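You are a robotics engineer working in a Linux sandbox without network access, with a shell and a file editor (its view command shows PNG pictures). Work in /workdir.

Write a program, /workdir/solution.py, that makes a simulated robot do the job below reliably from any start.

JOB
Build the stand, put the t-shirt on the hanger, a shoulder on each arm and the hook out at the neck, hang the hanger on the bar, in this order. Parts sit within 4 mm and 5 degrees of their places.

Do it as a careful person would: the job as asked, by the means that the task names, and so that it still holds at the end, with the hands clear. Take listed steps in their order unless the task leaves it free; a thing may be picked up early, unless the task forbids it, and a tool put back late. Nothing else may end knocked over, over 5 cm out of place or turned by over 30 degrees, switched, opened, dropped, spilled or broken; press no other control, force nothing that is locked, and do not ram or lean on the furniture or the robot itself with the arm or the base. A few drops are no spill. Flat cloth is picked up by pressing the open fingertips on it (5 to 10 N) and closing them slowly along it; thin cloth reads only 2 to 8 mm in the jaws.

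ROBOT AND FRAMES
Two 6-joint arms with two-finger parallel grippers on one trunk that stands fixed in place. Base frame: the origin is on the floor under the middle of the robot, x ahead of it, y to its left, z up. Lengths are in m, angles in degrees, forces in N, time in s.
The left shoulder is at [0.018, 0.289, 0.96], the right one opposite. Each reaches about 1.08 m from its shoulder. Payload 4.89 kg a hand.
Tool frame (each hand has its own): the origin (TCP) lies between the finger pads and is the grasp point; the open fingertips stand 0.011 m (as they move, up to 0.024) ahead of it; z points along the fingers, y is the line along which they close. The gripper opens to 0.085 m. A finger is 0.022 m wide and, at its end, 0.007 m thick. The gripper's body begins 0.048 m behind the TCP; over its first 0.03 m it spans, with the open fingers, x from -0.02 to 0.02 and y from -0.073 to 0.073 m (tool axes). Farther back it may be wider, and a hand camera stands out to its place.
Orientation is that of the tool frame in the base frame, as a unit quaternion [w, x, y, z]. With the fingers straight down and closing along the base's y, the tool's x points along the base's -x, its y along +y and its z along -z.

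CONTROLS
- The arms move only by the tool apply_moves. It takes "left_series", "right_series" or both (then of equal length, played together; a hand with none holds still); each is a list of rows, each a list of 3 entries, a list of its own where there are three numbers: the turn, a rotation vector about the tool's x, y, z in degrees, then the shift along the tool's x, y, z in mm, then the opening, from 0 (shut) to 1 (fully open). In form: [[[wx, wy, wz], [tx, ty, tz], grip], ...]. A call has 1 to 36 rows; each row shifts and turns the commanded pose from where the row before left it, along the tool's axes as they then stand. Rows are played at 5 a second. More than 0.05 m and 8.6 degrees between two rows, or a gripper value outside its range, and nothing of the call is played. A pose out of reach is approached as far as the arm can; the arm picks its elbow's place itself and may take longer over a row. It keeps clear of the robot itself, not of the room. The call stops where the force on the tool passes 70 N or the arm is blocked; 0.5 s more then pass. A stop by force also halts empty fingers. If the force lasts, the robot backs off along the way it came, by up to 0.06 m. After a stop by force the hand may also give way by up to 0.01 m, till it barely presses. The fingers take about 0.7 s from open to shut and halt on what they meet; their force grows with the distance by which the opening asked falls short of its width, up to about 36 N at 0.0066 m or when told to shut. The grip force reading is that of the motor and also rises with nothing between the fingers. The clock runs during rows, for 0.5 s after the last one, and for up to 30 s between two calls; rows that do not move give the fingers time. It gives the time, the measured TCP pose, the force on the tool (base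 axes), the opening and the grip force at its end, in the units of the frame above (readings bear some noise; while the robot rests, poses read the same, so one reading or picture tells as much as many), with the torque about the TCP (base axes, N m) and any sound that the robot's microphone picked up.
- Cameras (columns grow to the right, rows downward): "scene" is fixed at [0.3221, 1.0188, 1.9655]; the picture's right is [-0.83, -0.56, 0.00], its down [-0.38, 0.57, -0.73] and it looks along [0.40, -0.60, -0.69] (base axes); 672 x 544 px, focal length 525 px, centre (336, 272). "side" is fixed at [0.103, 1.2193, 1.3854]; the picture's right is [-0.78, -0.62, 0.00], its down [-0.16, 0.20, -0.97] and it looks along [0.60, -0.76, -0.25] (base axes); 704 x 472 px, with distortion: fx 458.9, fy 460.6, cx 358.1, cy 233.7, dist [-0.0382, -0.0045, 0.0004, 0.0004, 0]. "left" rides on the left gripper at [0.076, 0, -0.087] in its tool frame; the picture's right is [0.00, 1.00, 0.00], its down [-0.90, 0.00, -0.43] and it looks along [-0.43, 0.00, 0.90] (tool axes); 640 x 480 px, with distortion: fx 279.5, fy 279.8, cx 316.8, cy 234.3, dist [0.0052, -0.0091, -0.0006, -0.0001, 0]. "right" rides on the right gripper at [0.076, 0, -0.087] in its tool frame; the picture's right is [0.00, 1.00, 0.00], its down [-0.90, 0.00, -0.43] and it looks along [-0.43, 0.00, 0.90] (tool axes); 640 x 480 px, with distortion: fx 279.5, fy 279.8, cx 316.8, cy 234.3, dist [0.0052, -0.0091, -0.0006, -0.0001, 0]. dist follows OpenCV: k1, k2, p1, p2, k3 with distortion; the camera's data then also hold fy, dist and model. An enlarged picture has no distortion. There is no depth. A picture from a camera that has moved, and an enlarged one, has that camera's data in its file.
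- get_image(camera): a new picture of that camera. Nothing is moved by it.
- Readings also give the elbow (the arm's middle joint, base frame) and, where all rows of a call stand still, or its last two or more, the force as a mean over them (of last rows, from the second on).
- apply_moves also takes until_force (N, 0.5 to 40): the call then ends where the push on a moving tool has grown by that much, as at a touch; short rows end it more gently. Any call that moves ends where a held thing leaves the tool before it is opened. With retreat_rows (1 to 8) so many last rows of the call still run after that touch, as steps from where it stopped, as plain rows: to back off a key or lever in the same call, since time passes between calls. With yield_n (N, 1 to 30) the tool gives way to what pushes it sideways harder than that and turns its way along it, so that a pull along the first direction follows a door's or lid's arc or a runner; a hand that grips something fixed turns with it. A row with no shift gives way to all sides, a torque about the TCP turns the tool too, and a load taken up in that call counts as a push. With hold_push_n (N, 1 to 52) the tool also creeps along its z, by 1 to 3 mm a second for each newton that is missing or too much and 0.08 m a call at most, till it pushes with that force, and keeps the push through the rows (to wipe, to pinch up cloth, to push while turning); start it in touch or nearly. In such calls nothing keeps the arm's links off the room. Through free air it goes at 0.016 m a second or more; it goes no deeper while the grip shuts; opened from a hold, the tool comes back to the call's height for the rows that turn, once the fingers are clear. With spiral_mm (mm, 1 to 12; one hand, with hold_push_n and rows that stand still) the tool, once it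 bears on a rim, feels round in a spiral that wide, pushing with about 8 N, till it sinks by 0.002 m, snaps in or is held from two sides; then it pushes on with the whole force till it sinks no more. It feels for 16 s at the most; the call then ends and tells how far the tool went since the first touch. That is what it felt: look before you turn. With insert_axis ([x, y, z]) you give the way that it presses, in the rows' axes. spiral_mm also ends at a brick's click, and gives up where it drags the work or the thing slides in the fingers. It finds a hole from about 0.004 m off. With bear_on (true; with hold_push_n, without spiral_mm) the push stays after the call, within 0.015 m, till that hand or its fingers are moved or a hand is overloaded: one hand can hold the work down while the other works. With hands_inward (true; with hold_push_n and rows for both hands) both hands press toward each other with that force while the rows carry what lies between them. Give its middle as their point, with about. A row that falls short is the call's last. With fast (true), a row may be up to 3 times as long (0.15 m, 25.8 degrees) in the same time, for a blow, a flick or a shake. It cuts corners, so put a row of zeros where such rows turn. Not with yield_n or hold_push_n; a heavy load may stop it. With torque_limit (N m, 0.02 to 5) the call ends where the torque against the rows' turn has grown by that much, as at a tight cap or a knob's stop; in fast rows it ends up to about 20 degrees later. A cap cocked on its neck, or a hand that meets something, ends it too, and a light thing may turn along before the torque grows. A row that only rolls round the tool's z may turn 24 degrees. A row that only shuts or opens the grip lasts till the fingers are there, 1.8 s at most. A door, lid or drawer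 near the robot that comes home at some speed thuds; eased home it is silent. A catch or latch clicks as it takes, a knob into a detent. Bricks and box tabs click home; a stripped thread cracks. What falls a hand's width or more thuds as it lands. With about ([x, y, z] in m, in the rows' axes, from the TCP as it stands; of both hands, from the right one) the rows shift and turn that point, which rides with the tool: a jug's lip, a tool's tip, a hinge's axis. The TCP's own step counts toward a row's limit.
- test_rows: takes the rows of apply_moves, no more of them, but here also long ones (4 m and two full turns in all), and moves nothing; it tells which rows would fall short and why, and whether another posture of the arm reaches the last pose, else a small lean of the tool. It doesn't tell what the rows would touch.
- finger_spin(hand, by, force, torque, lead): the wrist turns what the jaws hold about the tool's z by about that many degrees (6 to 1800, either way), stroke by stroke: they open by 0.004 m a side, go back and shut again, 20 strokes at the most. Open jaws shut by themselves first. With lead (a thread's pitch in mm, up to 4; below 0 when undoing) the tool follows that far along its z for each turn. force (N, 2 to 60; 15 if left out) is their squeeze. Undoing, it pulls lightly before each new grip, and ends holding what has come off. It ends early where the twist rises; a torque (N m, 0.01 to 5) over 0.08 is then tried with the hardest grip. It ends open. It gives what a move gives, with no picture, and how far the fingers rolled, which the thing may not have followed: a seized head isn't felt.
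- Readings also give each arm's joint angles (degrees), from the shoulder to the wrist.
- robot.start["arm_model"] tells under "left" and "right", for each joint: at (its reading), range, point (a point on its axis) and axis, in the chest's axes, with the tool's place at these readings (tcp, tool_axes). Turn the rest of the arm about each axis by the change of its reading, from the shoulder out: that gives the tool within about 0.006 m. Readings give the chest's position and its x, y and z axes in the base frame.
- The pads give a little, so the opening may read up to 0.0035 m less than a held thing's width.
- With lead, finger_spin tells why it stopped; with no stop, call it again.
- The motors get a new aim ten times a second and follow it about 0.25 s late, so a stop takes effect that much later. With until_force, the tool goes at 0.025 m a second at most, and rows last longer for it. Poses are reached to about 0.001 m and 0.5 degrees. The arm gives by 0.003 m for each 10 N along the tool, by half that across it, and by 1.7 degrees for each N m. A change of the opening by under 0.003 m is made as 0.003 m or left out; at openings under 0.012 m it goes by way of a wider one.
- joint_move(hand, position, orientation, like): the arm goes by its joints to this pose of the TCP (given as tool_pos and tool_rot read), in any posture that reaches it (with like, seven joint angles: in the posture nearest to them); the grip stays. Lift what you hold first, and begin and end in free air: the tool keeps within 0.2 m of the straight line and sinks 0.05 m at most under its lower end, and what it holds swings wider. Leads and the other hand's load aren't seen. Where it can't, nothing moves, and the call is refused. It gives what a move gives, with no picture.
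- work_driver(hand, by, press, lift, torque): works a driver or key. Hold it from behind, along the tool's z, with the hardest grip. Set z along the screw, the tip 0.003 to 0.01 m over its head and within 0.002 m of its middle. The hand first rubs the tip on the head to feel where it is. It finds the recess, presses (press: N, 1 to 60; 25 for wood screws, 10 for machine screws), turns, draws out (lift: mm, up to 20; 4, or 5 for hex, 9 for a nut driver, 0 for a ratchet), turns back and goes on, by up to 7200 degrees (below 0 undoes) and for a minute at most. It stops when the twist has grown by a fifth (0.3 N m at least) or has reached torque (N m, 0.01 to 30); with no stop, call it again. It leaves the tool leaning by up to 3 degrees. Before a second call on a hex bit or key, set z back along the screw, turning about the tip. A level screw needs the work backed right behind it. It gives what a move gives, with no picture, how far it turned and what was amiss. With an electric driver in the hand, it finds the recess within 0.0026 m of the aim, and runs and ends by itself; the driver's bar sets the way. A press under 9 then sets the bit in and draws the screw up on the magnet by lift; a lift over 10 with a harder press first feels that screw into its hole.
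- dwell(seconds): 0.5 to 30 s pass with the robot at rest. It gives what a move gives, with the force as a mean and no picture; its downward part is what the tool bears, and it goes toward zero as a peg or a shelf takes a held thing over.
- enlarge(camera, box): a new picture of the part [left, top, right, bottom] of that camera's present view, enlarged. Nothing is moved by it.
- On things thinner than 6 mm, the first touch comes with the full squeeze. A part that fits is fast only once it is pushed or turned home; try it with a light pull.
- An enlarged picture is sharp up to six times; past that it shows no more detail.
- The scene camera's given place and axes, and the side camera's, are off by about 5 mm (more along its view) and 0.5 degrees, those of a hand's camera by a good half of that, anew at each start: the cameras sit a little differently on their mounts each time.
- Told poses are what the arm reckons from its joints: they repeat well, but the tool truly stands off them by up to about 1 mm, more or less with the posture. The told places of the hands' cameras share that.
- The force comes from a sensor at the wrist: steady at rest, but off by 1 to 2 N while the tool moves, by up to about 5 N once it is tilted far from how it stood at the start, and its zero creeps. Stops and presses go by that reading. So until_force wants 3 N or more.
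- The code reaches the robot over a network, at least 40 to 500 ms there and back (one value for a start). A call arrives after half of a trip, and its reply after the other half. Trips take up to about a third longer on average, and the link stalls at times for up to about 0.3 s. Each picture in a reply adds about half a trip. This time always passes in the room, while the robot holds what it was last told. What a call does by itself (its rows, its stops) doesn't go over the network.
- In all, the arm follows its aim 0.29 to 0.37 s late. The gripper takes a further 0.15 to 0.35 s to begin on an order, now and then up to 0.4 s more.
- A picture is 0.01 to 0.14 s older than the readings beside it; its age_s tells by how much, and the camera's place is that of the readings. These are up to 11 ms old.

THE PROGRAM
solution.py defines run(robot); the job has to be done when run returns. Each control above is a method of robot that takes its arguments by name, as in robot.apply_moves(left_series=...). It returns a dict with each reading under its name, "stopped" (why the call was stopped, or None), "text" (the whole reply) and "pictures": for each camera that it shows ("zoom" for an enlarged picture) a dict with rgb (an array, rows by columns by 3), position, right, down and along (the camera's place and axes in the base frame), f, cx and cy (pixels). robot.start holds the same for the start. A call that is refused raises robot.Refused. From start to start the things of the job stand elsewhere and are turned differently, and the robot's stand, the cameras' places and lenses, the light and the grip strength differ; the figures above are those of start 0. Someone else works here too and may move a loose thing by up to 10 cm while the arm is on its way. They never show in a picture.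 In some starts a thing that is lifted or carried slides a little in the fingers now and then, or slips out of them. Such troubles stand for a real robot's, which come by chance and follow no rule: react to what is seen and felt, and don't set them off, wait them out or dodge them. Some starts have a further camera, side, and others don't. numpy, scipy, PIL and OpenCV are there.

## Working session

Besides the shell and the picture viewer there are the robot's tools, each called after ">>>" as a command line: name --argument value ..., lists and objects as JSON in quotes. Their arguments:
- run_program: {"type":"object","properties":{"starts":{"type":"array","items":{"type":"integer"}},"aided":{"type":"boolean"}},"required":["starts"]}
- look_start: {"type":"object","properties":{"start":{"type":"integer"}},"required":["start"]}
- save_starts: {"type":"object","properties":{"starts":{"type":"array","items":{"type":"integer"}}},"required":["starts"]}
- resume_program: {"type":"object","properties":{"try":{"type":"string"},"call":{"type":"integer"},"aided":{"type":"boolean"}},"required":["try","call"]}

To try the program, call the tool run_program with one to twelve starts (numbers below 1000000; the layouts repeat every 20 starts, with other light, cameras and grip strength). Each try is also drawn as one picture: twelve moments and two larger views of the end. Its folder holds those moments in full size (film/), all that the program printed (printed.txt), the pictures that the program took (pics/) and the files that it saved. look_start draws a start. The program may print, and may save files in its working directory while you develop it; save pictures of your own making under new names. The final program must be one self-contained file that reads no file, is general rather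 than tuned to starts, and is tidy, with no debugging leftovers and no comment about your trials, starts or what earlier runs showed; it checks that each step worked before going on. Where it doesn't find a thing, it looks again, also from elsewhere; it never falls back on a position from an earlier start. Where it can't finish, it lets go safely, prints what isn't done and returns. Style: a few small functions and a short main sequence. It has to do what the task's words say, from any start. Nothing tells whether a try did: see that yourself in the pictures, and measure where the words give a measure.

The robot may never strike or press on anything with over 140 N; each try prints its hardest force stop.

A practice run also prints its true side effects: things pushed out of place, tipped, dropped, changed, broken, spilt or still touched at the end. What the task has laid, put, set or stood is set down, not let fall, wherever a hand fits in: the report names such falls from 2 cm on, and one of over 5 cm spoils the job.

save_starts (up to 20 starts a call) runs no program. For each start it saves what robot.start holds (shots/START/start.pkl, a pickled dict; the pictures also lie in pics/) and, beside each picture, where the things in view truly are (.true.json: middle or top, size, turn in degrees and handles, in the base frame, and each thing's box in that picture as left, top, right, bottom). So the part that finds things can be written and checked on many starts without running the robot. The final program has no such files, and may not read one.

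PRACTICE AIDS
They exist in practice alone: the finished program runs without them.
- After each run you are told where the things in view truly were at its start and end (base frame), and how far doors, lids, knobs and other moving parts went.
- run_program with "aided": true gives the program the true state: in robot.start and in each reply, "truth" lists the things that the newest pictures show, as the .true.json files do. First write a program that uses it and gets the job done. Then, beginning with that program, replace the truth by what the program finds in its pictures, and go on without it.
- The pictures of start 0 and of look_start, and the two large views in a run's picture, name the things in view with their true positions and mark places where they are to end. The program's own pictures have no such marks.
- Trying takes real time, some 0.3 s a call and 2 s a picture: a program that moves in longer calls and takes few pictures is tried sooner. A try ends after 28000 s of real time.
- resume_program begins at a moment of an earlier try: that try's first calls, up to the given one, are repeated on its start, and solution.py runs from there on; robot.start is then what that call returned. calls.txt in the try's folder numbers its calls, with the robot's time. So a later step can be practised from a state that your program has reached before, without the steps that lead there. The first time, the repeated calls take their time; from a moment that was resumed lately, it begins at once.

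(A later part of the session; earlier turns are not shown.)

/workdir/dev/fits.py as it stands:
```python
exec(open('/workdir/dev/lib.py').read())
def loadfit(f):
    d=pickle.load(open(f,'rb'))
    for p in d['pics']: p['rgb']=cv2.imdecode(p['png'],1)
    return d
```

```bash
cd /workdir && cat src/g_find.py src/h_hold.py
```

```text
# ---------------------------------------------------------------- finding things

SOCKET_TOP, RACK_HEIGHT, HANGER_HEIGHT = 0.782, 0.746, 0.7425
LONG = ('tube', 'bar')
BASE_FIGURE = [((-0.2, 0), (0.2, 0), 0.036), ((-0.2, -0.11), (-0.2, 0.11), 0.036), ((0.2, -0.11), (0.2, 0.11), 0.036)]
PAD_EDGE = np.array([(-10.5, 42.6, -25), (-10.5, 42.6, 9.5), (10.5, 42.6, 9.5), (10.5, 50, 9.5), (10.5, 50, -28), (10.5, 42.6, -28)]) / 1000
OPEN_PADS = [rod(a, b, 0) for line in (PAD_EDGE, PAD_EDGE * [1, -1, 1]) for a, b in zip(line, line[1:])]


def look_at(rig, hand, target, size, views):
    """Goes to the first of the views (arguments of `sighting`) that is reached and unobstructed; takes a picture."""
    room = Room(rig, hand, gap=None if rig.held[hand] else SPAN)
    blockers = np.vstack([room.arm, room.things])

    def rate(T):
        if slack(q := joints_for(hand, T)) < 0:
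            return 0
        eye = placed(T, LENS)
        sight = chain(eye, target + 0.06 * unit(eye - target), 0.003)
        return min(room.ease(T), room.clearances(q)[1:3].min() / 0.05, distances(sight, blockers).min() / 0.01)

    T = choose((sighting(target, *view) for view in views), rate, f'the {hand} camera has no view of {target.round(2)}')
    travel(rig, hand, T, None if rig.held[hand] else 1)
    return zoom_on(rig, hand, target, size)


def from_above(hand, target, distance):
    return [(distance, outward(hand, target) + yaw, lean, 0, off)
            for lean, off in ((0, 5), (12, 5), (25, 10), (38, 10), (50, 15)) for yaw in (0, 30, -30, 60, -60)]


def overview(rig, shift):
    pics = []
    park(rig, 'right')
    for hand in HANDS:
        for y in (0.12, 0.42):
            travel(rig, hand, tool(np.array([0.66, SIDE[hand] * y, 1.1]) + shift), None if rig.held[hand] else 1)
            pics.append(rig.picture(hand))
        park(rig, hand)
    return pics


def distinct(parts):
    kept = []
    for part in sorted(parts, key=lambda p: -p.score):
        if all(np.linalg.norm(part.middle - other.middle) > 0.03 for other in kept):
            kept.append(part)
    return kept


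def is_eye(part, others):
    """Whether what looks like a joiner is one of the bar's dark eyes."""
    eyes = [placed(other.pose, x * X) for other in others if other.kind == 'bar' for x in (-0.2, 0.2)]
    return part.kind == 'joiner' and any(np.linalg.norm((part.middle - eye)[:2]) < 0.06 for eye in eyes)


def raise_post(rig, hand, top):
    foot = rig.sockets[hand]
    rig.fixed[hand] = chain([*foot[:2], TABLE], [*foot[:2], top], 0.016 + 0.02 * (top - SOCKET_TOP))


def note_base(rig, view):
    score, T = view.peak(*view.figure('white', BASE_FIGURE, range(20, 162, 2)))
    if score < 0.45:
        raise Failed('the base is not in sight')
    rig.fixed['base'] = carried(T, np.vstack([chain([*a, -0.012], [*b, -0.012], 0.017) for a, b, _ in BASE_FIGURE]))
    for hand in HANDS:
        socket = placed(T, [0.2 * SIDE[hand], 0, SOCKET_TOP - T[2, 3]])
        if hand not in rig.sockets or np.linalg.norm(socket - rig.sockets[hand]) > 0.015:
            rig.sockets[hand] = socket
        raise_post(rig, hand, rig.fixed[hand][-1, 2] if hand in rig.fixed else SOCKET_TOP)


def note_hanger(rig, view):
    strokes = [((a[0], -a[2] - 0.03), (b[0], -b[2] - 0.03), 0.004) for a, b, _ in SOLIDS['hanger']]
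    score, T = view.peak(*view.figure('pink', strokes, range(0, 360, 3)))
    if score > 0.12:
        rig.loose.append(Part('hanger', T @ frame(-0.03 * Y, turn(X, 90)), score))


def survey(rig, attempt=0):
    """Looks over the table, from elsewhere at each attempt, and notes what lies where."""
    pics = overview(rig, ([0, 0, 0], [-0.08, -0.1, 0.03], [0.02, 0.1, -0.03])[attempt % 3])
    view = TopView(pics, [0.8, 0, 0.732], (0.45, 0.9), 0.003)
    note_base(rig, view)
    heap = view.point(9 * np.argwhere(ndimage.minimum_filter(view.share['cloth'], 21)[::9, ::9] > 0.6)[:, ::-1])
    rig.fixed['shirt'] = np.column_stack([heap, np.full(len(heap), 0.04)])
    small = [part for pic in pics for part in small_parts(TopView([pic], [*pic['position'][:2], 0.735] + 0.1 * X, (0.3, 0.36), 0.0012))]
    long = [part for pic in pics for part in rods(TopView([pic], [*pic['position'][:2], RACK_HEIGHT] + 0.2 * X, (0.45, 0.45), 0.003))]
    rig.loose = distinct(long + [part for part in small if not is_eye(part, long)])
    note_hanger(rig, TopView(pics, [0.9, 0, HANGER_HEIGHT], (0.4, 0.9), 0.003))
    behind = max([rig.sockets['right'][0] + 0.13] + [part.balls()[:, 0].max() for part in long])
    rig.fixed['sheet'] = np.vstack([chain([behind + x, -0.8, z], [behind + x, 0, z], 0.06, 17) for x, z in ((0.085, 0.77), (0.13, 0.86), (0.18, 0.95))])


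def parts_round(rig, pic, spot, reach):
    view = TopView([pic], [*spot[:2], 0.735], (reach, reach), reach / 200)
    return [Part(p.kind, edge_fit([pic], p.pose, [rod(0.06, 0.076, 0.0125)], [0.012 * X, 0.012 * Y])[1], p.score)
            if p.kind == 'joiner' and p.pose[2, 2] > 0.9 else p
            for p in small_parts(view) if p.score > 0.66 and not is_eye(p, rig.loose)]


def inspect(rig, hand, part):
    """Looks at a loose part from close by and notes what lies there now; returns the parts of its kind."""
    spot = part.middle
    if part.kind in LONG:
        yaw = wrap(yaw_of(part.pose[:3, 2 if part.kind == 'tube' else 0]), 180)
        views = [(0.36, yaw, lean, roll, 12) for lean in (0, 10, 20, 30) for roll in (90, -90)]
        found = rods(TopView([look_at(rig, hand, spot, 0.9, views)], [*spot[:2], RACK_HEIGHT], (0.33, 0.33), 0.002))
    else:
        found = parts_round(rig, look_at(rig, hand, spot, 0.18, from_above(hand, spot, 0.22)), spot, 0.1)
        if all(p.kind != part.kind for p in found):
            found = parts_round(rig, rig.picture(hand), spot, 0.18)
    rig.loose = found + [p for p in rig.loose if p is not part and
                         all(np.linalg.norm(p.middle - q.middle) > (0.09 if p.kind in LONG and q.kind in LONG else 0.04) for q in found)]
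    return [p for p in found if p.kind == part.kind]


def calibrate(rig, hand):
    """Finds how the hand's camera sits on its mount, from where it sees the open fingertips."""
    rig.jaws(hand, 1, 1)
    T = rig.pose(hand)
    _, seen = edge_fit([zoom_on(rig, hand, T[:3, 3], 0.16)], T, OPEN_PADS, 0.011 * T[:3, :3].T, trust=0)
    rig.mounts[hand] += (T - seen)[:3, 3] @ T[:3, :3]


def crossing(pics, points):
    """The point nearest to the lines of sight from each picture's camera through its point."""
    across = [np.eye(3) - np.outer(d, d) for d in (unit(p - pic['position']) for pic, p in zip(pics, points))]
    return np.linalg.solve(sum(across), sum(a @ p for a, p in zip(across, points)))


def locate(pics, T, solids, play, name):
    """Fits a round thing, within +-play of T, in each picture by itself; returns the pose on which they agree."""
    fits = [edge_fit([pic], T, solids, np.diag(play), [5 * unit(T[:3, 3] - pic['position'])], trust=0.02) for pic in pics]
    foot, top = (crossing(pics, [placed(P, height * Z) for _, P in fits]) for height in (0, 0.05))
    for pic, (score, P) in zip(pics, fits):
        if score < 0.25 or np.linalg.norm(np.cross(foot - P[:3, 3], unit(foot - pic['position']))) > 0.004:
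            raise Failed(f'the {name} is not seen where it should be')
    return frame(foot, Rotation.align_vectors([top - foot], [T[:3, 2]])[0].as_matrix() @ T[:3, :3])


# ---------------------------------------------------------------- picking, passing and setting down

WIDTH = {'tube': 0.016, 'joiner': 0.025, 'hook': 0.027, 'head': 0.025, 'bar': 0.016, 'knob': 0.025, 'hanger': 0.005}
ROUND = ('tube', 'joiner', 'head', 'knob')
MEETING_PLACE = np.array([0.66, 0, 1.12])


def grip(point, yaw, lean, roll=0, short=0.004):
    """A tool pose in a part's frame, with the pads' middle a little short of a point."""
    G = tool(point, yaw, lean, roll)
    return shifted(G, -short * G[:3, 2])


def side_grips(kind, hand):
    """Grips from the side, as they are needed high on a post."""
    if kind == 'tube':
        return [grip(s * Z, 0, lean, roll) for lean, roll in ((60, 0), (75, 0), (90, 0), (75, 180), (90, 180))
                for s in (0.125, 0.145, 0.11, 0.165, 0.185, 0.205, 0.225)]
    if kind == 'hook':
        return [grip([0.033, 0, 0.0055], -SIDE[hand] * yaw, 90, -90 * SIDE[hand]) for yaw in (90, 100, 80)]
    if kind == 'bar':
        return [grip([0.16, 0, 0.008], yaw, 90, 90) for yaw in (-100, -110, -120)]
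    return [grip({'joiner': 0.055, 'head': 0.015, 'knob': 0.016}[kind] * Z, 0, lean) for lean in (90, 105, 75)]


def top_grips(kind):
    if kind == 'hook':
        return [grip(0.008 * Z, yaw, lean) for yaw, lean in ((0, 20), (180, -20), (0, 0), (180, 0), (0, 35))]
    if kind == 'bar':
        return [grip([x, 0, 0.008], yaw, lean) for x in (0, 0.04, -0.04) for lean in (0, 20) for yaw in (0, 180)]
    return [grip({'joiner': 0.057, 'head': 0.045, 'knob': 0.02}[kind] * Z, 0, lean)
            for lean in {'tube': (), 'joiner': (40, 50), 'head': (15, 30), 'knob': (45,)}[kind]]


def likenesses(part, hand):
    """The poses in which a part looks the same."""
    poses = [part.pose]
    if part.kind in ('tube', 'joiner'):
        poses.append(part.pose @ frame(SOLIDS[part.kind][0][1], turn(Y, 180) @ turn(Z, 180)))
    if part.kind == 'bar':
        poses.append(part.pose @ frame(0 * Z, turn(Z, 180)))
    if part.kind in ROUND and abs(part.pose[2, 2]) > 0.9:
        foot = min(poses, key=lambda T: T[2, 3])[:3, 3]
        poses = [frame(foot, turn(Z, outward(hand, foot) + yaw)) for yaw in (0, 15, -15, 30, -30, 50, -50, 70, -70, 90, -90)]
    return poses


def above_table(T):
    """A tool pose drawn back along the fingers till their tips clear the table."""
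    lack = TABLE + 0.0005 - (T[2, 3] + 0.024 * T[2, 2] - 0.011 * abs(T[2, 0]) - 0.022 * abs(T[2, 1]))
    return shifted(T, max(lack, 0) * T[:3, 2] / T[2, 2])


def opening_for(kind):
    return (WIDTH[kind] + (0.014 if kind in LONG else 0.022)) / SPAN


def holds(rig, hand):
    """Whether the part is still in the hand; forgets it if not."""
    if rig.held[hand] and rig.gap(hand) < 0.003:
        rig.held[hand] = None
    return bool(rig.held[hand])


def held_pose(rig, hand):
    return rig.pose(hand) @ rig.held[hand].pose


def let_go(rig, hand, away=None):
    rig.jaws(hand, min(1, (rig.gap(hand) + 0.02) / SPAN), 2)
    rig.held[hand] = None
    if away is not None:
        rig.go(hand, shifted(rig.pose(hand), away), step=0.025)


def close_on(rig, hand, kind, T):
    """Shuts the jaws on a part that stands at T."""
    if not 0.003 < rig.jaws(hand, 0, 1) < WIDTH[kind] + 0.004:
        let_go(rig, hand, -0.07 * rig.pose(hand)[:3, 2])
        raise Failed(f'the {hand} hand missed the {kind}')
    if kind in ROUND:
        T = T @ frame(0 * Z, turn(Z, yaw_of(rig.pose(hand)[:3, 2] @ T[:3, :3])))
    rig.held[hand] = Part(kind, np.linalg.inv(rig.pose(hand)) @ T)


def pickups(rig, part, hand):
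    """(ease, part pose, grip) of the ways in which a hand can take a part where it lies."""
    room = Room(rig, hand, gap=opening_for(part.kind) * SPAN, beside=NOTHING, without=[part, 'shirt'])
    for G, P in product(side_grips(part.kind, hand) + top_grips(part.kind), likenesses(part, hand)):
        T = P @ G
        if T[2, 2] < -0.6 and abs(T[2, 1]) < 0.1:
            T = above_table(T)
            if (ease := room.ease(T, shifted(T, 0.08 * Z))) > 0:
                yield ease, P, np.linalg.inv(P) @ T


def pick(rig, hand, part, P, G):
    T = P @ G
    above = shifted(T, 0.08 * (Z - T[2, 1] * T[:3, 1]))
    travel(rig, hand, above, opening_for(part.kind))
    if rig.go(hand, T, step=0.005, options=dict(until_force=6)) and rig.pose(hand)[2, 3] > T[2, 3] + 0.004:
        rig.go(hand, above)
        raise Failed(f'something is in the way to the {part.kind}')
    close_on(rig, hand, part.kind, P)
    rig.loose.remove(part)
    if rig.go(hand, shifted(T, 0.09 * Z), step=0.02) or not holds(rig, hand):
        raise Failed(f'the {part.kind} slipped')


def meetings(rig, giver, kind, G, wanted):
    """(ease, giver's pose, taker's pose) of the ways to pass a part held by grip G to one of the wanted grips."""
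    taker = OTHER[giver]
    for G2, b, a in product(wanted, (35, 20, 50, 0), (35, 50, 20, 65) if kind in ROUND else (None,)):
        if kind == 'tube' and abs(G2[2, 3] - G[2, 3]) < 0.05:
            continue
        spin = -SIDE[taker] * b - yaw_of(G2[:3, 2])
        place = MEETING_PLACE - G2[2, 3] * Z
        giving = frame(place, turn(Z, spin if a is None else -SIDE[giver] * a)) @ G
        taking = frame(place, turn(Z, spin)) @ G2
        if slack(q := joints_for(giver, giving)) > 8:
            room = Room(rig, taker, gap=0.04, beside=arm_balls(giver, q, WIDTH[kind], NOTHING))
            if (ease := room.ease(taking, shifted(taking, -0.07 * taking[:3, 2]))) > 0:
                yield ease, giving, taking


def take_over(rig, taker, T):
    """The taker grips, at the pose T, the part that the other hand holds."""
    part = rig.held[OTHER[taker]]
    travel(rig, taker, shifted(T, -0.07 * T[:3, 2]), 0.45)
    if not holds(rig, OTHER[taker]) or rig.go(taker, T, step=0.005, options=dict(until_force=8)):
        rig.go(taker, shifted(T, -0.07 * T[:3, 2]))
        raise Failed(f'the {part.kind} is not where the {taker} hand reached for it')
    close_on(rig, taker, part.kind, rig.pose(OTHER[taker]) @ part.pose)


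def hand_over(rig, giver, giving, taking):
    park(rig, OTHER[giver])
    travel(rig, giver, giving)
    take_over(rig, OTHER[giver], taking)
    let_go(rig, giver, -0.08 * giving[:3, 2])
    park(rig, giver)


def set_down(rig, hand):
    """Puts the held part on a free spot of the table that both hands reach."""
    kind, G = rig.held[hand].kind, np.linalg.inv(rig.held[hand].pose)
    park(rig, OTHER[hand])
    room = Room(rig, hand, gap=0.05, load=NOTHING)
    ahead = (rig.sockets['left'][0] + rig.sockets['right'][0]) / 2

    def rate(P):
        return min(room.ease(above_table(P @ G), shifted(P @ G, 0.08 * Z)), distances(Part(kind, P).balls(), room.things).min() / 0.06)

    spots = product(RESTS[kind], (0, 0.06, -0.06, 0.12, -0.12, 0.2, -0.2), (0.22, 0.17, 0.26), (0, 30, -30, 60, -60, 90, -90, 135, -135, 180))
    poses = (frame([ahead - back, y, TABLE], turn(Z, outward(hand, [ahead - back, y, 0]) + yaw)) @ rest for rest, y, back, yaw in spots)
    P = choose((shifted(P, (P[:3, 3] - middle_of(kind, P)) * [1, 1, 0]) for P in poses if (P @ G)[2, 2] < -0.5), rate, f'no room to set the {kind} down')
    travel(rig, hand, shifted(P @ G, 0.08 * Z))
    rig.go(hand, shifted(P @ G, 0.02 * Z), step=0.02)
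    rig.go(hand, shifted(P @ G, -0.01 * Z), step=0.002, options=dict(until_force=4))
    let_go(rig, hand, 0.09 * Z)
    rig.loose.append(Part(kind, P))
```

```bash
cd /workdir && cat src/e_parts.py src/f_see.py; cat dev/vf.py; ls runs/024_start20 | head -30; ls runs/024_start20/film runs/024_start20/pics | head -40
```

```text
# ---------------------------------------------------------------- the parts

def rod(a, b, radius):
    """A cylinder; plain numbers stand for heights on the part's own axis."""
    return (a * Z if np.isscalar(a) else np.array(a, float)), (b * Z if np.isscalar(b) else np.array(b, float)), radius


def lying(radius, tilt=90):
    return frame([0, 0, radius], turn(Y, tilt))


# The hanger's wire as (x, z) from the middle of its stem; the hook opens toward x.
HANGER_ARM = [(0, -0.011), (0.048, -0.037), (0.17, -0.087), (0.18, -0.094), (0.183, -0.104), (0.179, -0.115), (0.168, -0.1215)]
HANGER_HOOK = [(0, -0.011), (0, 0.01), (-0.022, 0.042), (-0.0235, 0.054), (-0.018, 0.067), (-0.007, 0.074), (0.005, 0.074),
               (0.016, 0.068), (0.022, 0.056), (0.022, 0.046)]
HANGER_LINES = [[(x, -0.1215) for x in (-0.168, -0.056, 0.056, 0.168)], HANGER_ARM, [(-x, z) for x, z in HANGER_ARM], HANGER_HOOK]

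# A part's own frame has its origin in the face that goes on first and z up, as it sits in the stand.
SOLIDS = {
    'tube': [rod(0, 0.335, 0.008)],
    'joiner': [rod(0, 0.076, 0.0125)],
    'hook': [rod(0, 0.016, 0.0135), rod([0.013, 0, 0.0055], [0.047, 0, 0.0055], 0.0038),
             rod([0.047, 0, 0.0055], [0.061, 0, 0.0215], 0.0038)],
    'head': [rod(0, 0.043, 0.0125), rod(0.043, 0.072, 0.004)],
    'bar': [rod([-0.186, 0, 0.008], [0.186, 0, 0.008], 0.008), rod([-0.2, 0, 0], [-0.2, 0, 0.016], 0.0135),
            rod([0.2, 0, 0], [0.2, 0, 0.016], 0.0135)],
    'knob': [rod(0, 0.015, 0.0104), rod(0.015, 0.024, 0.0119), rod(0.024, 0.028, 0.0095), rod(0.028, 0.0312, 0.0052)],
    'hanger': [rod([a[0], 0, a[1]], [b[0], 0, b[1]], 0.0025) for line in HANGER_LINES for a, b in zip(line, line[1:])],
}
# The edges by which a held part's first end is seen.
ENDS = {
    'tube': [rod(0.045, 0, 0.008)],
    'joiner': [rod(0.035, 0, 0.0125)],
    'hook': [rod(0.016, 0, 0.0135), rod(0, 0.016, 0.0135)],
    'head': [rod(0.042, 0, 0.0125), rod(0.0001, 0, 0.0085)],
    'bar': [rod(0.016, 0, 0.0135), rod(0, 0.016, 0.0135)],
    'knob': [rod(0.008, 0, 0.0104), rod(0.0001, 0, 0.004)],
}
RESTS = {
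    'tube': [lying(0.008)],
    'bar': [np.eye(4)],
    'joiner': [np.eye(4), lying(0.0125)],
    'hook': [frame([0, 0, 0], turn(Y, 2)), frame([0, 0, 0.0135], turn(X, 90)), frame([0, 0, 0.0135], turn(X, -90)),
             frame([0, 0, 0.018], turn(Y, -8) @ turn(X, 180))],
    'head': [np.eye(4), lying(0.0125)],
    'knob': [lying(0.0104, 85), np.eye(4)],
}
COLOUR = {'joiner': 'black', 'hook': 'pink', 'head': 'white', 'knob': 'pink'}


def placed(T, points):
    return np.asarray(points) @ T[:3, :3].T + T[:3, 3]


def spokes(axis, count):
    u = unit(np.cross(axis, X if abs(unit(axis)[0]) < 0.9 else Y))
    angles = np.linspace(0, 2 * np.pi, count, endpoint=False)[:, None]
    return np.cos(angles) * u + np.sin(angles) * np.cross(unit(axis), u)


def middle_of(kind, T):
    a, b, _ = SOLIDS[kind][0]
    return placed(T, (a + b) / 2)


class Part:
    """A part with its pose: in the base frame where it lies, in the tool frame while it is held."""

    def __init__(self, kind, pose, score=1.0):
        self.kind, self.pose, self.score = kind, pose, score
        self.middle = middle_of(kind, pose)

    def balls(self):
        return carried(self.pose, np.vstack([chain(a, b, r) for a, b, r in SOLIDS[self.kind]]))


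# ---------------------------------------------------------------- reading pictures

WOOD = np.array([1.0, 0.637, 0.44], np.float32)
JOINER_TOP = [rod(0.075, 0.076, 0.0125)]  # seen from above, a joiner's wall mirrors the table


def balanced(pic):
    """The picture with the light's colour and strength taken out, judged by the table's wood."""
    rgb = cv2.GaussianBlur(pic['rgb'].astype(np.float32), (0, 0), 0.7)
    some = rgb[::4, ::4].reshape(-1, 3)
    some = some[(some[:, 0] > 1.35 * some[:, 1]) & (some[:, 1] > 1.25 * some[:, 2]) & (some[:, 0] > 40)]
    return rgb * WOOD / (np.median(some, 0) if len(some) > 200 else 130 * WOOD)


def colours(rgb):
    r, g, b = np.moveaxis(rgb, -1, 0)
    grey, purple = (g > 0.86 * r) & (b > 0.86 * g), (g < 0.86 * r) & (b > 0.96 * g)
    cloth = purple & (g < 0.68 * r) & (r < 0.95)
    black = (r < 0.42) & ~cloth | (r < 0.6) & grey
    return {'table': (b < 0.96 * g) & (g < 0.86 * r) & ~black, 'black': black, 'grey': grey & (g > 0.4),
            'white': grey & (g > 0.72), 'pink': purple & ~cloth & (r > 0.7), 'cloth': cloth, 'purple': purple,
            'rack': (g > 0.76 * r) & (g < 0.86 * r) & (b < 0.77 * g) & (r > 0.8)}


def sample(image, pixels):
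    flat = pixels.reshape(-1, 2).astype(np.float32)
    flat = np.resize(flat, (-(-len(flat) // 1000), 1000, 2))
    values = cv2.remap(image, flat[..., 0], flat[..., 1], cv2.INTER_LINEAR)
    return values.reshape((-1,) + image.shape[2:])[:pixels.size // 2].reshape(pixels.shape[:-1] + image.shape[2:])


class TopView:
    """Pictures redrawn as a map of a level plane: for each colour, the share of them that show it."""

    def __init__(self, pics, centre, half, pixel):
        self.pixel, self.eye = pixel, pics[0]['position']
        self.corner = np.array(centre) - [half[0], half[1], 0]
        grid = self.point(np.stack(np.meshgrid(np.arange(2 * half[1] / pixel), np.arange(2 * half[0] / pixel)), -1))
        self.seen, sums = 0, {}
        for pic in pics:
            pixels = project(pic, grid)
            clear = sample(pic['clear'], pixels) > 0.99
            self.seen = self.seen + clear
            for name, mask in colours(sample(balanced(pic), pixels)).items():
                sums[name] = sums.get(name, 0) + (mask & clear)
        self.share = {name: (s / np.maximum(self.seen, 1)).astype(np.float32) for name, s in sums.items()}

    def point(self, pixels):
        return self.corner + self.pixel * (np.asarray(pixels)[..., 1:] * X + np.asarray(pixels)[..., :1] * Y)

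    def pixels(self, points):
        """Where the first picture's camera sees points on the map."""
        rays_ = points - self.eye
        hits = self.eye + rays_ * (self.corner[2] - self.eye[2]) / rays_[..., 2:]
        return (hits - self.corner)[..., 1::-1] / self.pixel

    def figure(self, colour, strokes, yaws):
        """For each place, the best match of a flat figure of strokes (from, to, width) and its yaw."""
        reach = int(max(np.linalg.norm(end) for s in strokes for end in s[:2]) / self.pixel + 0.04 / self.pixel)
        best, best_yaw = np.zeros((2,) + self.seen.shape)
        for yaw in yaws:
            inner, gap, outer = np.zeros((3, 2 * reach + 1, 2 * reach + 1), np.float32)
            for a, b, width in strokes:
                ends = np.round((np.array([a, b]) @ turn(Z, yaw)[1::-1, :2].T / self.pixel + reach) * 16).astype(int).tolist()
                for canvas, more in ((inner, 0), (gap, 0.012), (outer, 0.028)):
                    cv2.line(canvas, *ends, 1, max(1, round((width + more) / self.pixel)), shift=4)
            kernel = inner / inner.sum() - (outer - gap) / (outer - gap).sum()
            score = cv2.filter2D(self.share[colour], -1, kernel, borderType=cv2.BORDER_CONSTANT)
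            best_yaw[score > best] = yaw
            best = np.maximum(best, score)
        return best, best_yaw

    def peak(self, scores, yaws):
        _, top, _, at = cv2.minMaxLoc(scores)
        return top, frame(self.point(at), turn(Z, yaws[at[::-1]]))

    def strip(self, colour, T, length, width):
        """A colour's share on a millimetre grid along the x axis of T."""
        grid = np.stack(np.meshgrid(np.arange(-width / 2, width / 2 + 5e-4, 0.001), np.arange(-length / 2, length / 2 + 5e-4, 0.001), 0), -1)
        return sample(self.share[colour], (placed(T, grid[:, :, 0, [1, 0, 2]]) - self.corner)[..., 1::-1] / self.pixel)


def rods(view):
    """The tubes and the bar that a map at the rack's height shows."""
    scores, yaws = view.figure('grey', [((-0.16, 0), (0.16, 0), 0.008)], range(-90, 90, 2))
    places = view.point(np.stack(np.meshgrid(*map(np.arange, scores.shape[::-1])), -1))
    found = []
    while (peak := view.peak(scores, yaws))[0] > 0.72:
        score, T = peak
        local = np.abs((places - T[:3, 3]) @ T[:3, :3])
        scores[(local[..., 0] < 0.3) & (local[..., 1] < 0.025)] = 0
        strip = view.strip('grey', T, 0.6, 0.028)
        runs, _ = ndimage.label(ndimage.uniform_filter1d(strip.sum(1), 7) > 5)
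        along = np.flatnonzero(runs == np.bincount(runs[200:400]).argmax())
        slope, side = np.polyfit(along - along.mean(), strip[along] @ np.arange(-14, 15) / (strip[along].sum(1) + 1e-3), 1)
        T = T @ frame([along.mean() / 1000 - 0.3, side / 1000, 0], turn(Z, np.degrees(slope)))
        if view.strip('rack', T, 0.3, 0.05).mean() < 0.01:
            T[:3, 3] += (T[:3, 3] - view.eye) * (T[2, 3] - TABLE - 0.008) / (view.eye[2] - T[2, 3])
        if 315 < len(along) < 355:
            found.append(Part('tube', T @ frame(-0.1675 * X, turn(Y, 90)), score))
        elif 355 <= len(along) < 440:
            found.append(Part('bar', shifted(T, -0.008 * Z), score))
    return found


def matched(view, blob, corner, solids, T):
    """Shifts a part until its outline has the blob's centre; returns their overlap and the pose."""
    rings = [np.vstack([end + r * spokes(b - a, 14) for end in (a, b)]) for a, b, r in solids]
    middle = (solids[0][0] + solids[0][1]) / 2
    centre = np.array(ndimage.center_of_mass(blob))[::-1]
    T = shifted(T, (view.point(centre + corner) - view.point(view.pixels(placed(T, middle)))) * [1, 1, 0])
    for _ in range(3):
        drawn = np.zeros(blob.shape, np.uint8)
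        for ring in rings:
            cv2.fillConvexPoly(drawn, cv2.convexHull(np.round((view.pixels(placed(T, ring)) - corner) * 16).astype(np.int32)), 1, shift=4)
        m = cv2.moments(drawn)
        if not m['m00']:
            return 0.0, T
        off = (centre - [m['m10'] / m['m00'], m['m01'] / m['m00']]) * view.pixel
        T = shifted(T, np.r_[off[::-1], 0] * (view.eye[2] - placed(T, middle)[2]) / (view.eye[2] - view.corner[2]))
    return (blob & (drawn > 0)).sum() / (blob | (drawn > 0)).sum(), T


def small_parts(view):
    """The small parts that a one-picture map shows."""
    found = []
    for colour in sorted(set(COLOUR.values())):
        grain = np.ones((max(2, round(0.002 / view.pixel)) | 1,) * 2, np.uint8)
        mask = cv2.morphologyEx(view.share[colour], cv2.MORPH_CLOSE, grain) > 0
        labels, _ = ndimage.label(mask)
        for k, box in enumerate(ndimage.find_objects(labels), 1):
            box = tuple(slice(max(s.start - int(0.015 / view.pixel), 0), s.stop + int(0.015 / view.pixel)) for s in box)
            blob = ndimage.binary_fill_holes(labels[box] == k)
            rim = ndimage.binary_dilation(blob, iterations=int(0.005 / view.pixel)) & ~blob
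            if not 3e-4 < blob.sum() * view.pixel ** 2 < 4e-3 or view.seen[box][rim].mean() < 0.95 or view.share['table'][box][rim].mean() < 0.4:
                continue

            def attempt(kind, rest, yaw):
                T = frame(view.point([box[1].start, box[0].start]) * [1, 1, 0] + TABLE * Z, turn(Z, yaw)) @ rest
                shapes = [SOLIDS[kind]] + ([JOINER_TOP] if kind == 'joiner' and rest[2, 2] > 0.9 else [])
                return *max((matched(view, blob, [box[1].start, box[0].start], shape, T) for shape in shapes), key=lambda m: m[0]), kind, rest, yaw

            tries = [attempt(kind, rest, yaw) for kind in COLOUR if COLOUR[kind] == colour for rest in RESTS[kind]
                     for yaw in range(0, 360, 20 if kind == 'hook' or rest[2, 2] < 0.9 else 360)]
            tries = sorted(tries, key=lambda t: -t[0])[:4]
            for step in (7, 3, 1):
                tries = [max([t] + [attempt(*t[2:4], t[4] + s) for s in (-step, step)], key=lambda t: t[0]) for t in tries]
            overlap, T, kind = max(tries, key=lambda t: t[0] + 0.03 * (t[3] is RESTS[t[2]][0]))[:3]
            if overlap > 0.62:
                found.append(Part(kind, T, overlap))
    return found


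def outline(eye, T, rims):
    """Points on the edges that cylinders' sides and second ends show to a camera, and the edges' directions there."""
    points, directions = [], []
    for a, b, r in rims:
        a, b = placed(T, [a, b])
        axis, length = unit(b - a), np.linalg.norm(b - a)
        out = spokes(axis, 36)
        shown = ((out @ (eye - b) > 0) & (length > 0.001) | (axis @ (eye - b) > 0)) & (r > 0.003)
        line = np.linspace(a, b, min(int(length / 0.002), 10))
        side = r * unit(np.cross(axis, eye - a))
        points += [b + r * out[shown], line + side, line - side]
        directions += [np.cross(axis, out[shown]), np.tile(axis, (2 * len(line), 1))]
    return np.vstack(points), np.vstack(directions)


def slopes_of(pic, blur):
    image = cv2.GaussianBlur(np.sqrt(pic['rgb'].astype(np.float32) + 4), (0, 0), blur)
    return np.dstack([cv2.Sobel(image, -1, *d) * blur / 8 for d in ((1, 0), (0, 1))])


def edge_fit(pics, T, solids, shifts, turns=(), trust=0.01):
    """Moves a model within +-shifts and +-turns (rotation vectors) till it lies on the pictures' edges.

    Returns the share of its outline that found an edge, and the pose."""
    ranges = np.array([np.r_[s, 0, 0, 0] for s in shifts] + [np.r_[0, 0, 0, np.radians(t)] for t in turns])
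    size = max(np.linalg.norm(p) + r for a, b, r in solids for p in (a, b))
    spans = np.linalg.norm(ranges[:, :3], axis=1) + size * np.linalg.norm(ranges[:, 3:], axis=1)
    step = next(s for s in np.arange(0.001, 1, 0.0002) if np.prod(2 * (spans // s) + 1) < 5000)
    best, counts = np.zeros(len(ranges)), spans // step
    while step > 0.0001:
        scales = [np.arange(-n, n + 1) * step / span for n, span in zip(counts, spans)]
        tries = best + np.stack(np.meshgrid(*scales), -1).reshape(-1, len(ranges))
        motions = tries @ ranges
        spins = Rotation.from_rotvec(motions[:, 3:]).as_matrix()
        score = 0
        for pic in pics:
            points, directions = outline(pic['position'], T, solids)
            slopes = slopes_of(pic, max(0.6 * step * pic['f'] / np.linalg.norm(T[:3, 3] - pic['position']), 1.2))
            pixels = project(pic, (points - T[:3, 3]) @ spins.transpose(0, 2, 1) + T[:3, 3] + motions[:, None, :3])
            along = project(pic, points + 0.001 * directions) - project(pic, points)
            along /= np.linalg.norm(along, axis=1, keepdims=True)
            across = np.linalg.norm(sample(slopes[..., :3].copy(), pixels) * along[:, 1:] - sample(slopes[..., 3:].copy(), pixels) * along[:, :1], axis=-1)
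            score = score + (across / (across + 0.3)).mean(1) / len(pics)
        k = np.argmax(score - trust * (tries ** 2).sum(1))
        best, step, counts = tries[k], step / 2, np.full(len(ranges), 2 if len(ranges) < 5 else 1)
    return score[k], frame(T[:3, 3] + motions[k, :3], spins[k] @ T[:3, :3])
exec(open('/workdir/dev/fits.py').read())
run=sys.argv[1]; ims=[]
for n in sys.argv[4:]:
    d=loadfit(f'/workdir/runs/{run}/fit{int(n):03d}.pkl')
    for p in d['pics']:
        im=overlay(p,d['T'],d['solids'],(255,0,0)); im=overlay(p,d['R'],d['solids'],(0,255,0),im)
        cv2.putText(im,n,(10,40),0,1.2,(255,255,0),2); ims.append(im)
sheet(ims,int(sys.argv[2]),int(sys.argv[3]))
calls.txt
film
film.png
fit001.pkl
fit002.pkl
fit003.pkl
fit004.pkl
fit005.pkl
fit006.pkl
fit007.pkl
fit008.pkl
fit009.pkl
fit010.pkl
fit011.pkl
fit012.pkl
fit013.pkl
fit014.pkl
fit015.pkl
fit016.pkl
fit017.pkl
fit018.pkl
fit019.pkl
fit020.pkl
fit021.pkl
fit022.pkl
fit023.pkl
fit024.pkl
fit025.pkl
fit026.pkl
fit027.pkl
runs/024_start20/film:
00_0s.png
01_45s.png
02_81s.png
03_139s.png
04_199s.png
05_275s.png
06_363s.png
07_496s.png
08_614s.png
09_752s.png
10_889s.png
11_946s.png

runs/024_start20/pics:
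000_left.json
000_left.png
000_right.json
000_right.png
000_scene.json
000_scene.png
000_side.json
000_side.png
002_zoom.json
002_zoom.png
004_zoom.json
004_zoom.png
008_left.json
008_left.png
011_left.json
011_left.png
014_right.json
014_right.png
017_right.json
017_right.png
021_zoom.json
021_zoom.png
033_zoom.json
033_zoom.png
035_zoom.json
```

```bash
cd /workdir && python3 dev/vf.py 024_start20 4 450 29 30 31 32 && cp /tmp/m1.png /tmp/a.png && python3 dev/vf.py 024_start26 4 450 38 39 40 41 && python3 -c "
import cv2,numpy as np
a=cv2.imread('/tmp/a.png');b=cv2.imread('/tmp/m1.png');cv2.imwrite('/tmp/m1.png',np.vstack([a,b]))"; cat exp/as2.py
```

```text
NAMES={'joiner':'tube joiner','hook':'side hook','head':'post head','knob':'end knob','tube':'steel tube','bar':'top bar','hanger':'hanger'}
MID={'joiner':[0,0,.038],'hook':[.025,0,.0115],'head':[0,0,.036],'knob':[0,0,.016],'tube':[0,0,.1675],'bar':[0,0,.008],'hanger':[0,0,-.024]}
import pickle
COUNT=[0]; RIG=[]; FITS=[]
def mm(v,d=0): return ','.join(f'{x:.{d}f}' for x in np.ravel(v)*1000)
def nearest(rig,kind,T):
    c=placed(T,MID[kind]); ts=truth(rig,NAMES[kind])
    if not ts: return 'unseen'
    t=min(ts,key=lambda t:np.linalg.norm(c-t['centre'])); return f"[{mm(c-t['centre'])}] y{t['yaw']:.0f} t{t['tilt']}"
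_ef=edge_fit
def edge_fit(pics,T,solids,shifts,turns=(),trust=0.01):
    s,R=_ef(pics,T,solids,shifts,turns,trust); rig=RIG[0]; COUNT[0]+=1
    if 'DRY' not in globals(): pickle.dump(dict(pics=[{**{k:v for k,v in p.items() if k not in('rgb','clear')},'png':cv2.imencode('.jpg',p['rgb'],[1,96])[1]} for p in pics],T=T,solids=solids,shifts=shifts,turns=turns,R=R,score=s,truth=rig.now.get('truth'),
            tools=[rig.pose(h) for h in HANDS],held={h:p and (p.kind,p.pose) for h,p in rig.held.items()}),open(f'fit{COUNT[0]:03d}.pkl','wb'))
    FITS.append(f'#{COUNT[0]}:{s:.2f}')
    return s,R
_note=note
def note(rig,m): _note(rig,m+' '+' '.join(FITS)); FITS.clear()
_cp=compare
def compare(rig,hand,post,joint,end,play=0.014):
    m,e=_cp(rig,hand,post,joint,end,play); note(rig,f'  mouth [{mm(m-on_post(rig,post,joint.mouth),1)}] end [{mm((e-end)[:3,3],1)}] {angle_between(e,end):.1f}deg'); return m,e
_in=inspect
def inspect(rig,hand,part):
    r=_in(rig,hand,part)
    if not any(np.linalg.norm(p.middle-part.middle)<0.025 for p in r):
        note(rig,f'  not at its place: {part.kind} {nearest(rig,part.kind,part.pose)} found {len(r)}'); keep(rig,f"miss{rig.now['clock']:.0f}",zoom_on(rig,hand,part.middle,0.9 if part.kind in LONG else 0.18))
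    return r
_pk=pick
def pick(rig,hand,part,P,G):
    m=f'pick {hand} {part.kind} {part.score:.2f} err {nearest(rig,part.kind,part.pose)}'
    try: _pk(rig,hand,part,P,G)
    finally: note(rig,m+f' gap {rig.gap(hand)}')
_fi=feel_in
def feel_in(place,depth=0.01):
    rig=RIG[0]; hs=[]; t0=rig.torque('left')
    def pl(o,**how):
        h=place(o,**how)
        if 'options' in how: hs.append(h)
        return h
    try: return _fi(pl,depth)
    finally: note(rig,f"  pecks {mm(hs,1)}"+(f" dT {rig.torque('left')-t0}" if depth==0.007 else ''))
_lg=let_go
def let_go(rig,hand,away=None):
    if rig.held[hand] and away is None: FITS.append(f"home z {held_pose(rig,hand)[2,3]:.4f} F {rig.force(hand)}")
    _lg(rig,hand,away)
_po=press_on
def press_on(rig,hand,goal):
    z=rig.pose(hand)[2,3]; f=rig.force(hand); r=_po(rig,hand,goal); note(rig,f"  press {r} went {(z-rig.pose(hand)[2,3])*1000:.1f} F {rig.force(hand)-f}"); return r
_mo=mount
def mount(rig,hand,joint):
    _mo(rig,hand,joint)
    if 'truth' in rig.now: rig.picture('scene')
    note(rig,f'== {hand} {joint.kind} '+nearest(rig,joint.kind,frame(on_post(rig,hand,joint.seat),turn(Z,90*SIDE[hand]))))
_ca=calibrate
def calibrate(rig,hand): _ca(rig,hand); note(rig,f"cal {mm(rig.mounts[hand],1)}")
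_tr=travel
def travel(rig,hand,goal,opening=None,rest=0):
    try: _tr(rig,hand,goal,opening,rest)
    except Failed:
        note(rig,f"travel {hand} to {goal[:3,3]} {joints_for(hand,goal)} at {rig.joints(hand)}: {rig.now.get('text','')[:300]!r}"); raise
def print(*a): note(RIG[0],'!! '+' '.join(map(str,a)))
_Rig=Rig
class Rig(_Rig):
    def __init__(s,robot): _Rig.__init__(s,robot); RIG[:]=[s]
    def call(s,name,**a):
        r=_Rig.call(s,name,**a)
        if r.get('stopped') and 'until_force' not in a or 'heard' in r.get('text',''): note(s,f"   stop {str(r.get('stopped'))[:110]} {[l for l in r['text'].splitlines() if 'heard' in l]}")
        return r
def assembly_test(rig):
    try: build_stand(rig)
    except Failed as e: print('GAVE UP',e)
    for h in HANDS: park(rig,h)
    rig.picture('scene'); note(rig,'end '+' '.join(f"{t['name'].split()[-1]}[{mm(t['centre'])}]y{t['yaw']:.0f}t{t['tilt']}" for t in rig.now.get('truth',[]) if t['centre'][2]>1.1 or t['name']=='rail base'))
def run(robot): assembly_test(Rig(robot))
```

View /tmp/m1.png

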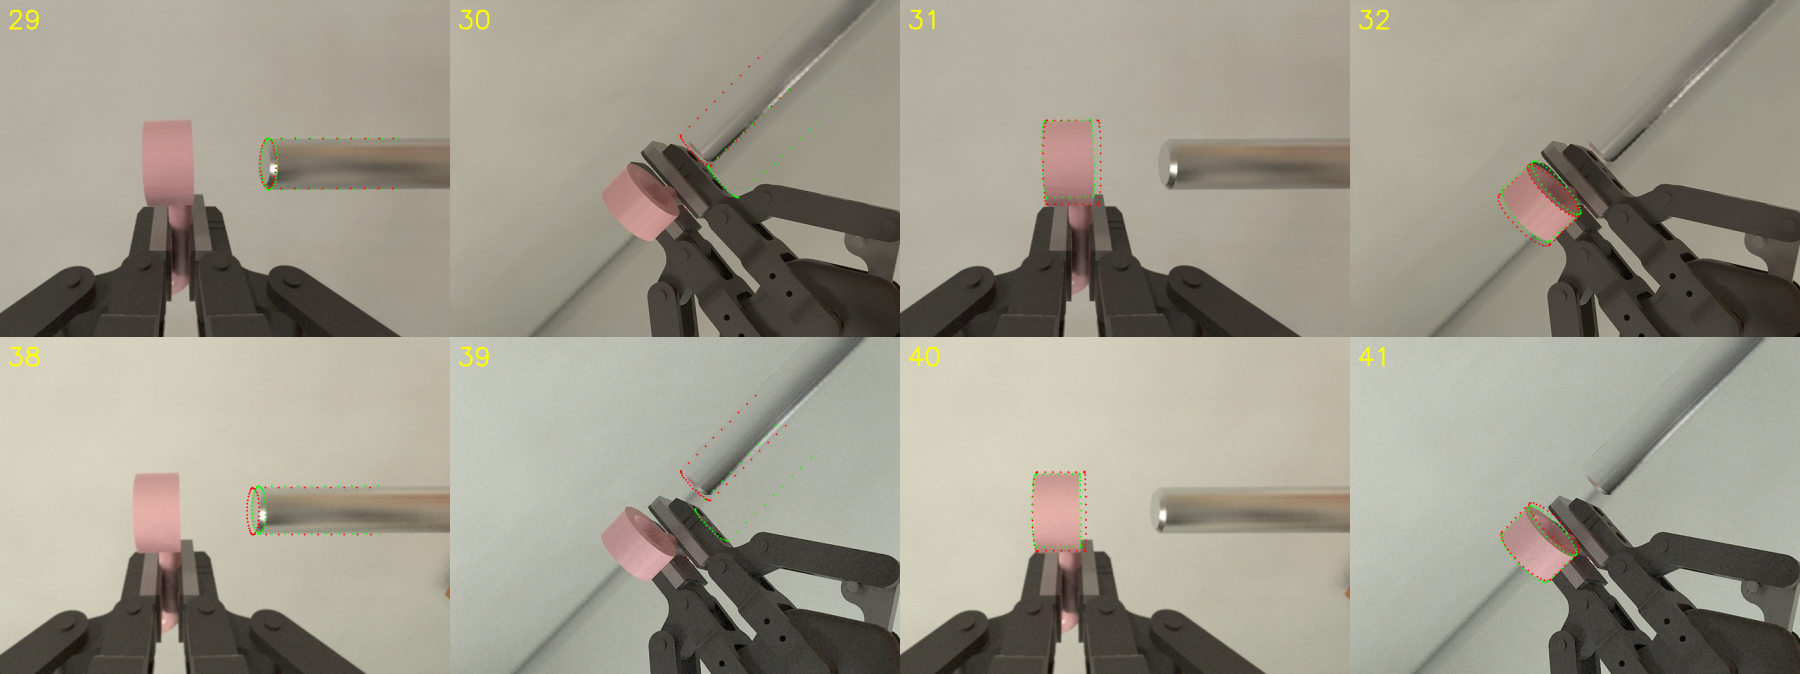

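```bash
cd /workdir && python3 dev/vf.py 024_start24 4 450 23 24 27 28 47 48 51 52 && cp /tmp/m1.png /tmp/a.png && python3 dev/vf.py 024_start59 4 450 7 8 9 10 && cp /tmp/m1.png /tmp/b.png && python3 dev/vf.py 024_start26 4 450 3 4 5 6 && python3 -c "
import cv2,numpy as np
a=cv2.imread('/tmp/a.png');c=cv2.imread('/tmp/b.png');b=cv2.imread('/tmp/m1.png');cv2.imwrite('/tmp/m1.png',np.vstack([a,c,b]))"; cat dev/fits.py | head -40; cat src/c_cam.py
```

```text
exec(open('/workdir/dev/lib.py').read())
def loadfit(f):
    d=pickle.load(open(f,'rb'))
    for p in d['pics']: p['rgb']=cv2.imdecode(p['png'],1)
    return d


# ---------------------------------------------------------------- cameras

LENS = np.array([0.076, 0.0, -0.087])


def axes_of(pic):
    return np.array([pic['right'], pic['down'], pic['along']], float)


def lens_of(pic):
    K = np.array([[pic['f'], 0, pic['cx']], [0, pic.get('fy', pic['f']), pic['cy']], [0, 0, 1.0]])
    return K, np.array(pic.get('dist', np.zeros(5)), float)


def project(pic, points):
    """Pixel coordinates (pixel centres at whole numbers) of points in the base frame."""
    c = (np.asarray(points, float) - pic['position']) @ axes_of(pic).T
    K, (k1, k2, p1, p2, k3) = lens_of(pic)
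    depth = np.maximum(c[..., 2], 1e-4)
    x, y = c[..., 0] / depth, c[..., 1] / depth
    r2 = np.minimum(x * x + y * y, 3.0)
    gain = 1 + r2 * (k1 + r2 * (k2 + r2 * k3))
    u = x * gain + 2 * p1 * x * y + p2 * (r2 + 2 * x * x)
    v = y * gain + p1 * (r2 + 2 * y * y) + 2 * p2 * x * y
    return np.stack([K[0, 0] * u + K[0, 2], K[1, 1] * v + K[1, 2]], -1) - 0.5


def rays(pic, pixels):
    pixels = np.asarray(pixels, float)
    flat = cv2.undistortPoints(pixels.reshape(-1, 1, 2) + 0.5, *lens_of(pic)).reshape(-1, 2)
    d = np.column_stack([flat, np.ones(len(flat))]) @ axes_of(pic)
    return (d / np.linalg.norm(d, axis=1, keepdims=True)).reshape(pixels.shape[:-1] + (3,))


def on_level(pic, pixels, z):
    d = rays(pic, pixels)
    return pic['position'] + d * ((z - pic['position'][2]) / d[..., 2:])


def camera_at(rig, hand, T):
    R = T[:3, :3]
    return dict(rig.robot.start['pictures'][hand], position=T[:3, 3] + R @ LENS, right=R @ Y,
                down=R @ [-0.903, 0, -0.43], along=R @ [-0.43, 0, 0.903])


def in_view(pic, point):
    """Whether a hand camera shows a point, and not behind the gripper's body."""
    u, v = project(pic, point)
    return bool(25 < u < 615 and 25 < v < 350)


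def zoom_on(rig, camera, point, size):
    """Enlarged picture of a field `size` metres wide round a point."""
    pic = camera_at(rig, camera, rig.pose(camera)) if camera in HANDS else rig.robot.start['pictures'][camera]
    full = np.array(pic['rgb'].shape[1::-1])
    half = full / 2 * np.clip(size * pic['f'] / np.linalg.norm(point - pic['position']) / full[0], 1 / 6, 1)
    middle = np.clip(project(pic, point), half, full - half)
    return rig.picture(camera, np.round(np.r_[middle - half, middle + half]))


def sighting(target, distance, yaw, lean, roll=0, off=5):
    """Tool pose whose camera sees a target along a heading and lean, `off` degrees aside of the fingers' line."""
    R = tool(target, yaw, lean, roll)[:3, :3]
    return frame(target - distance * R[:, 2] - R @ turn(Y, off) @ LENS, R @ turn(Y, off))


def clear_of(pic, balls):
    """1 where none of the balls covers the picture."""
    mask = np.ones(pic['rgb'].shape[:2], np.float32)
    for ball in balls:
        towards = ball[:3] - pic['position']
        if towards @ pic['along'] > ball[3]:
            rim = project(pic, ball[:3] + (ball[3] + 0.003) * spokes(towards, 12))
            cv2.fillConvexPoly(mask, np.clip(rim, -9999, 9999).astype(np.int32), 0)
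    return mask
```

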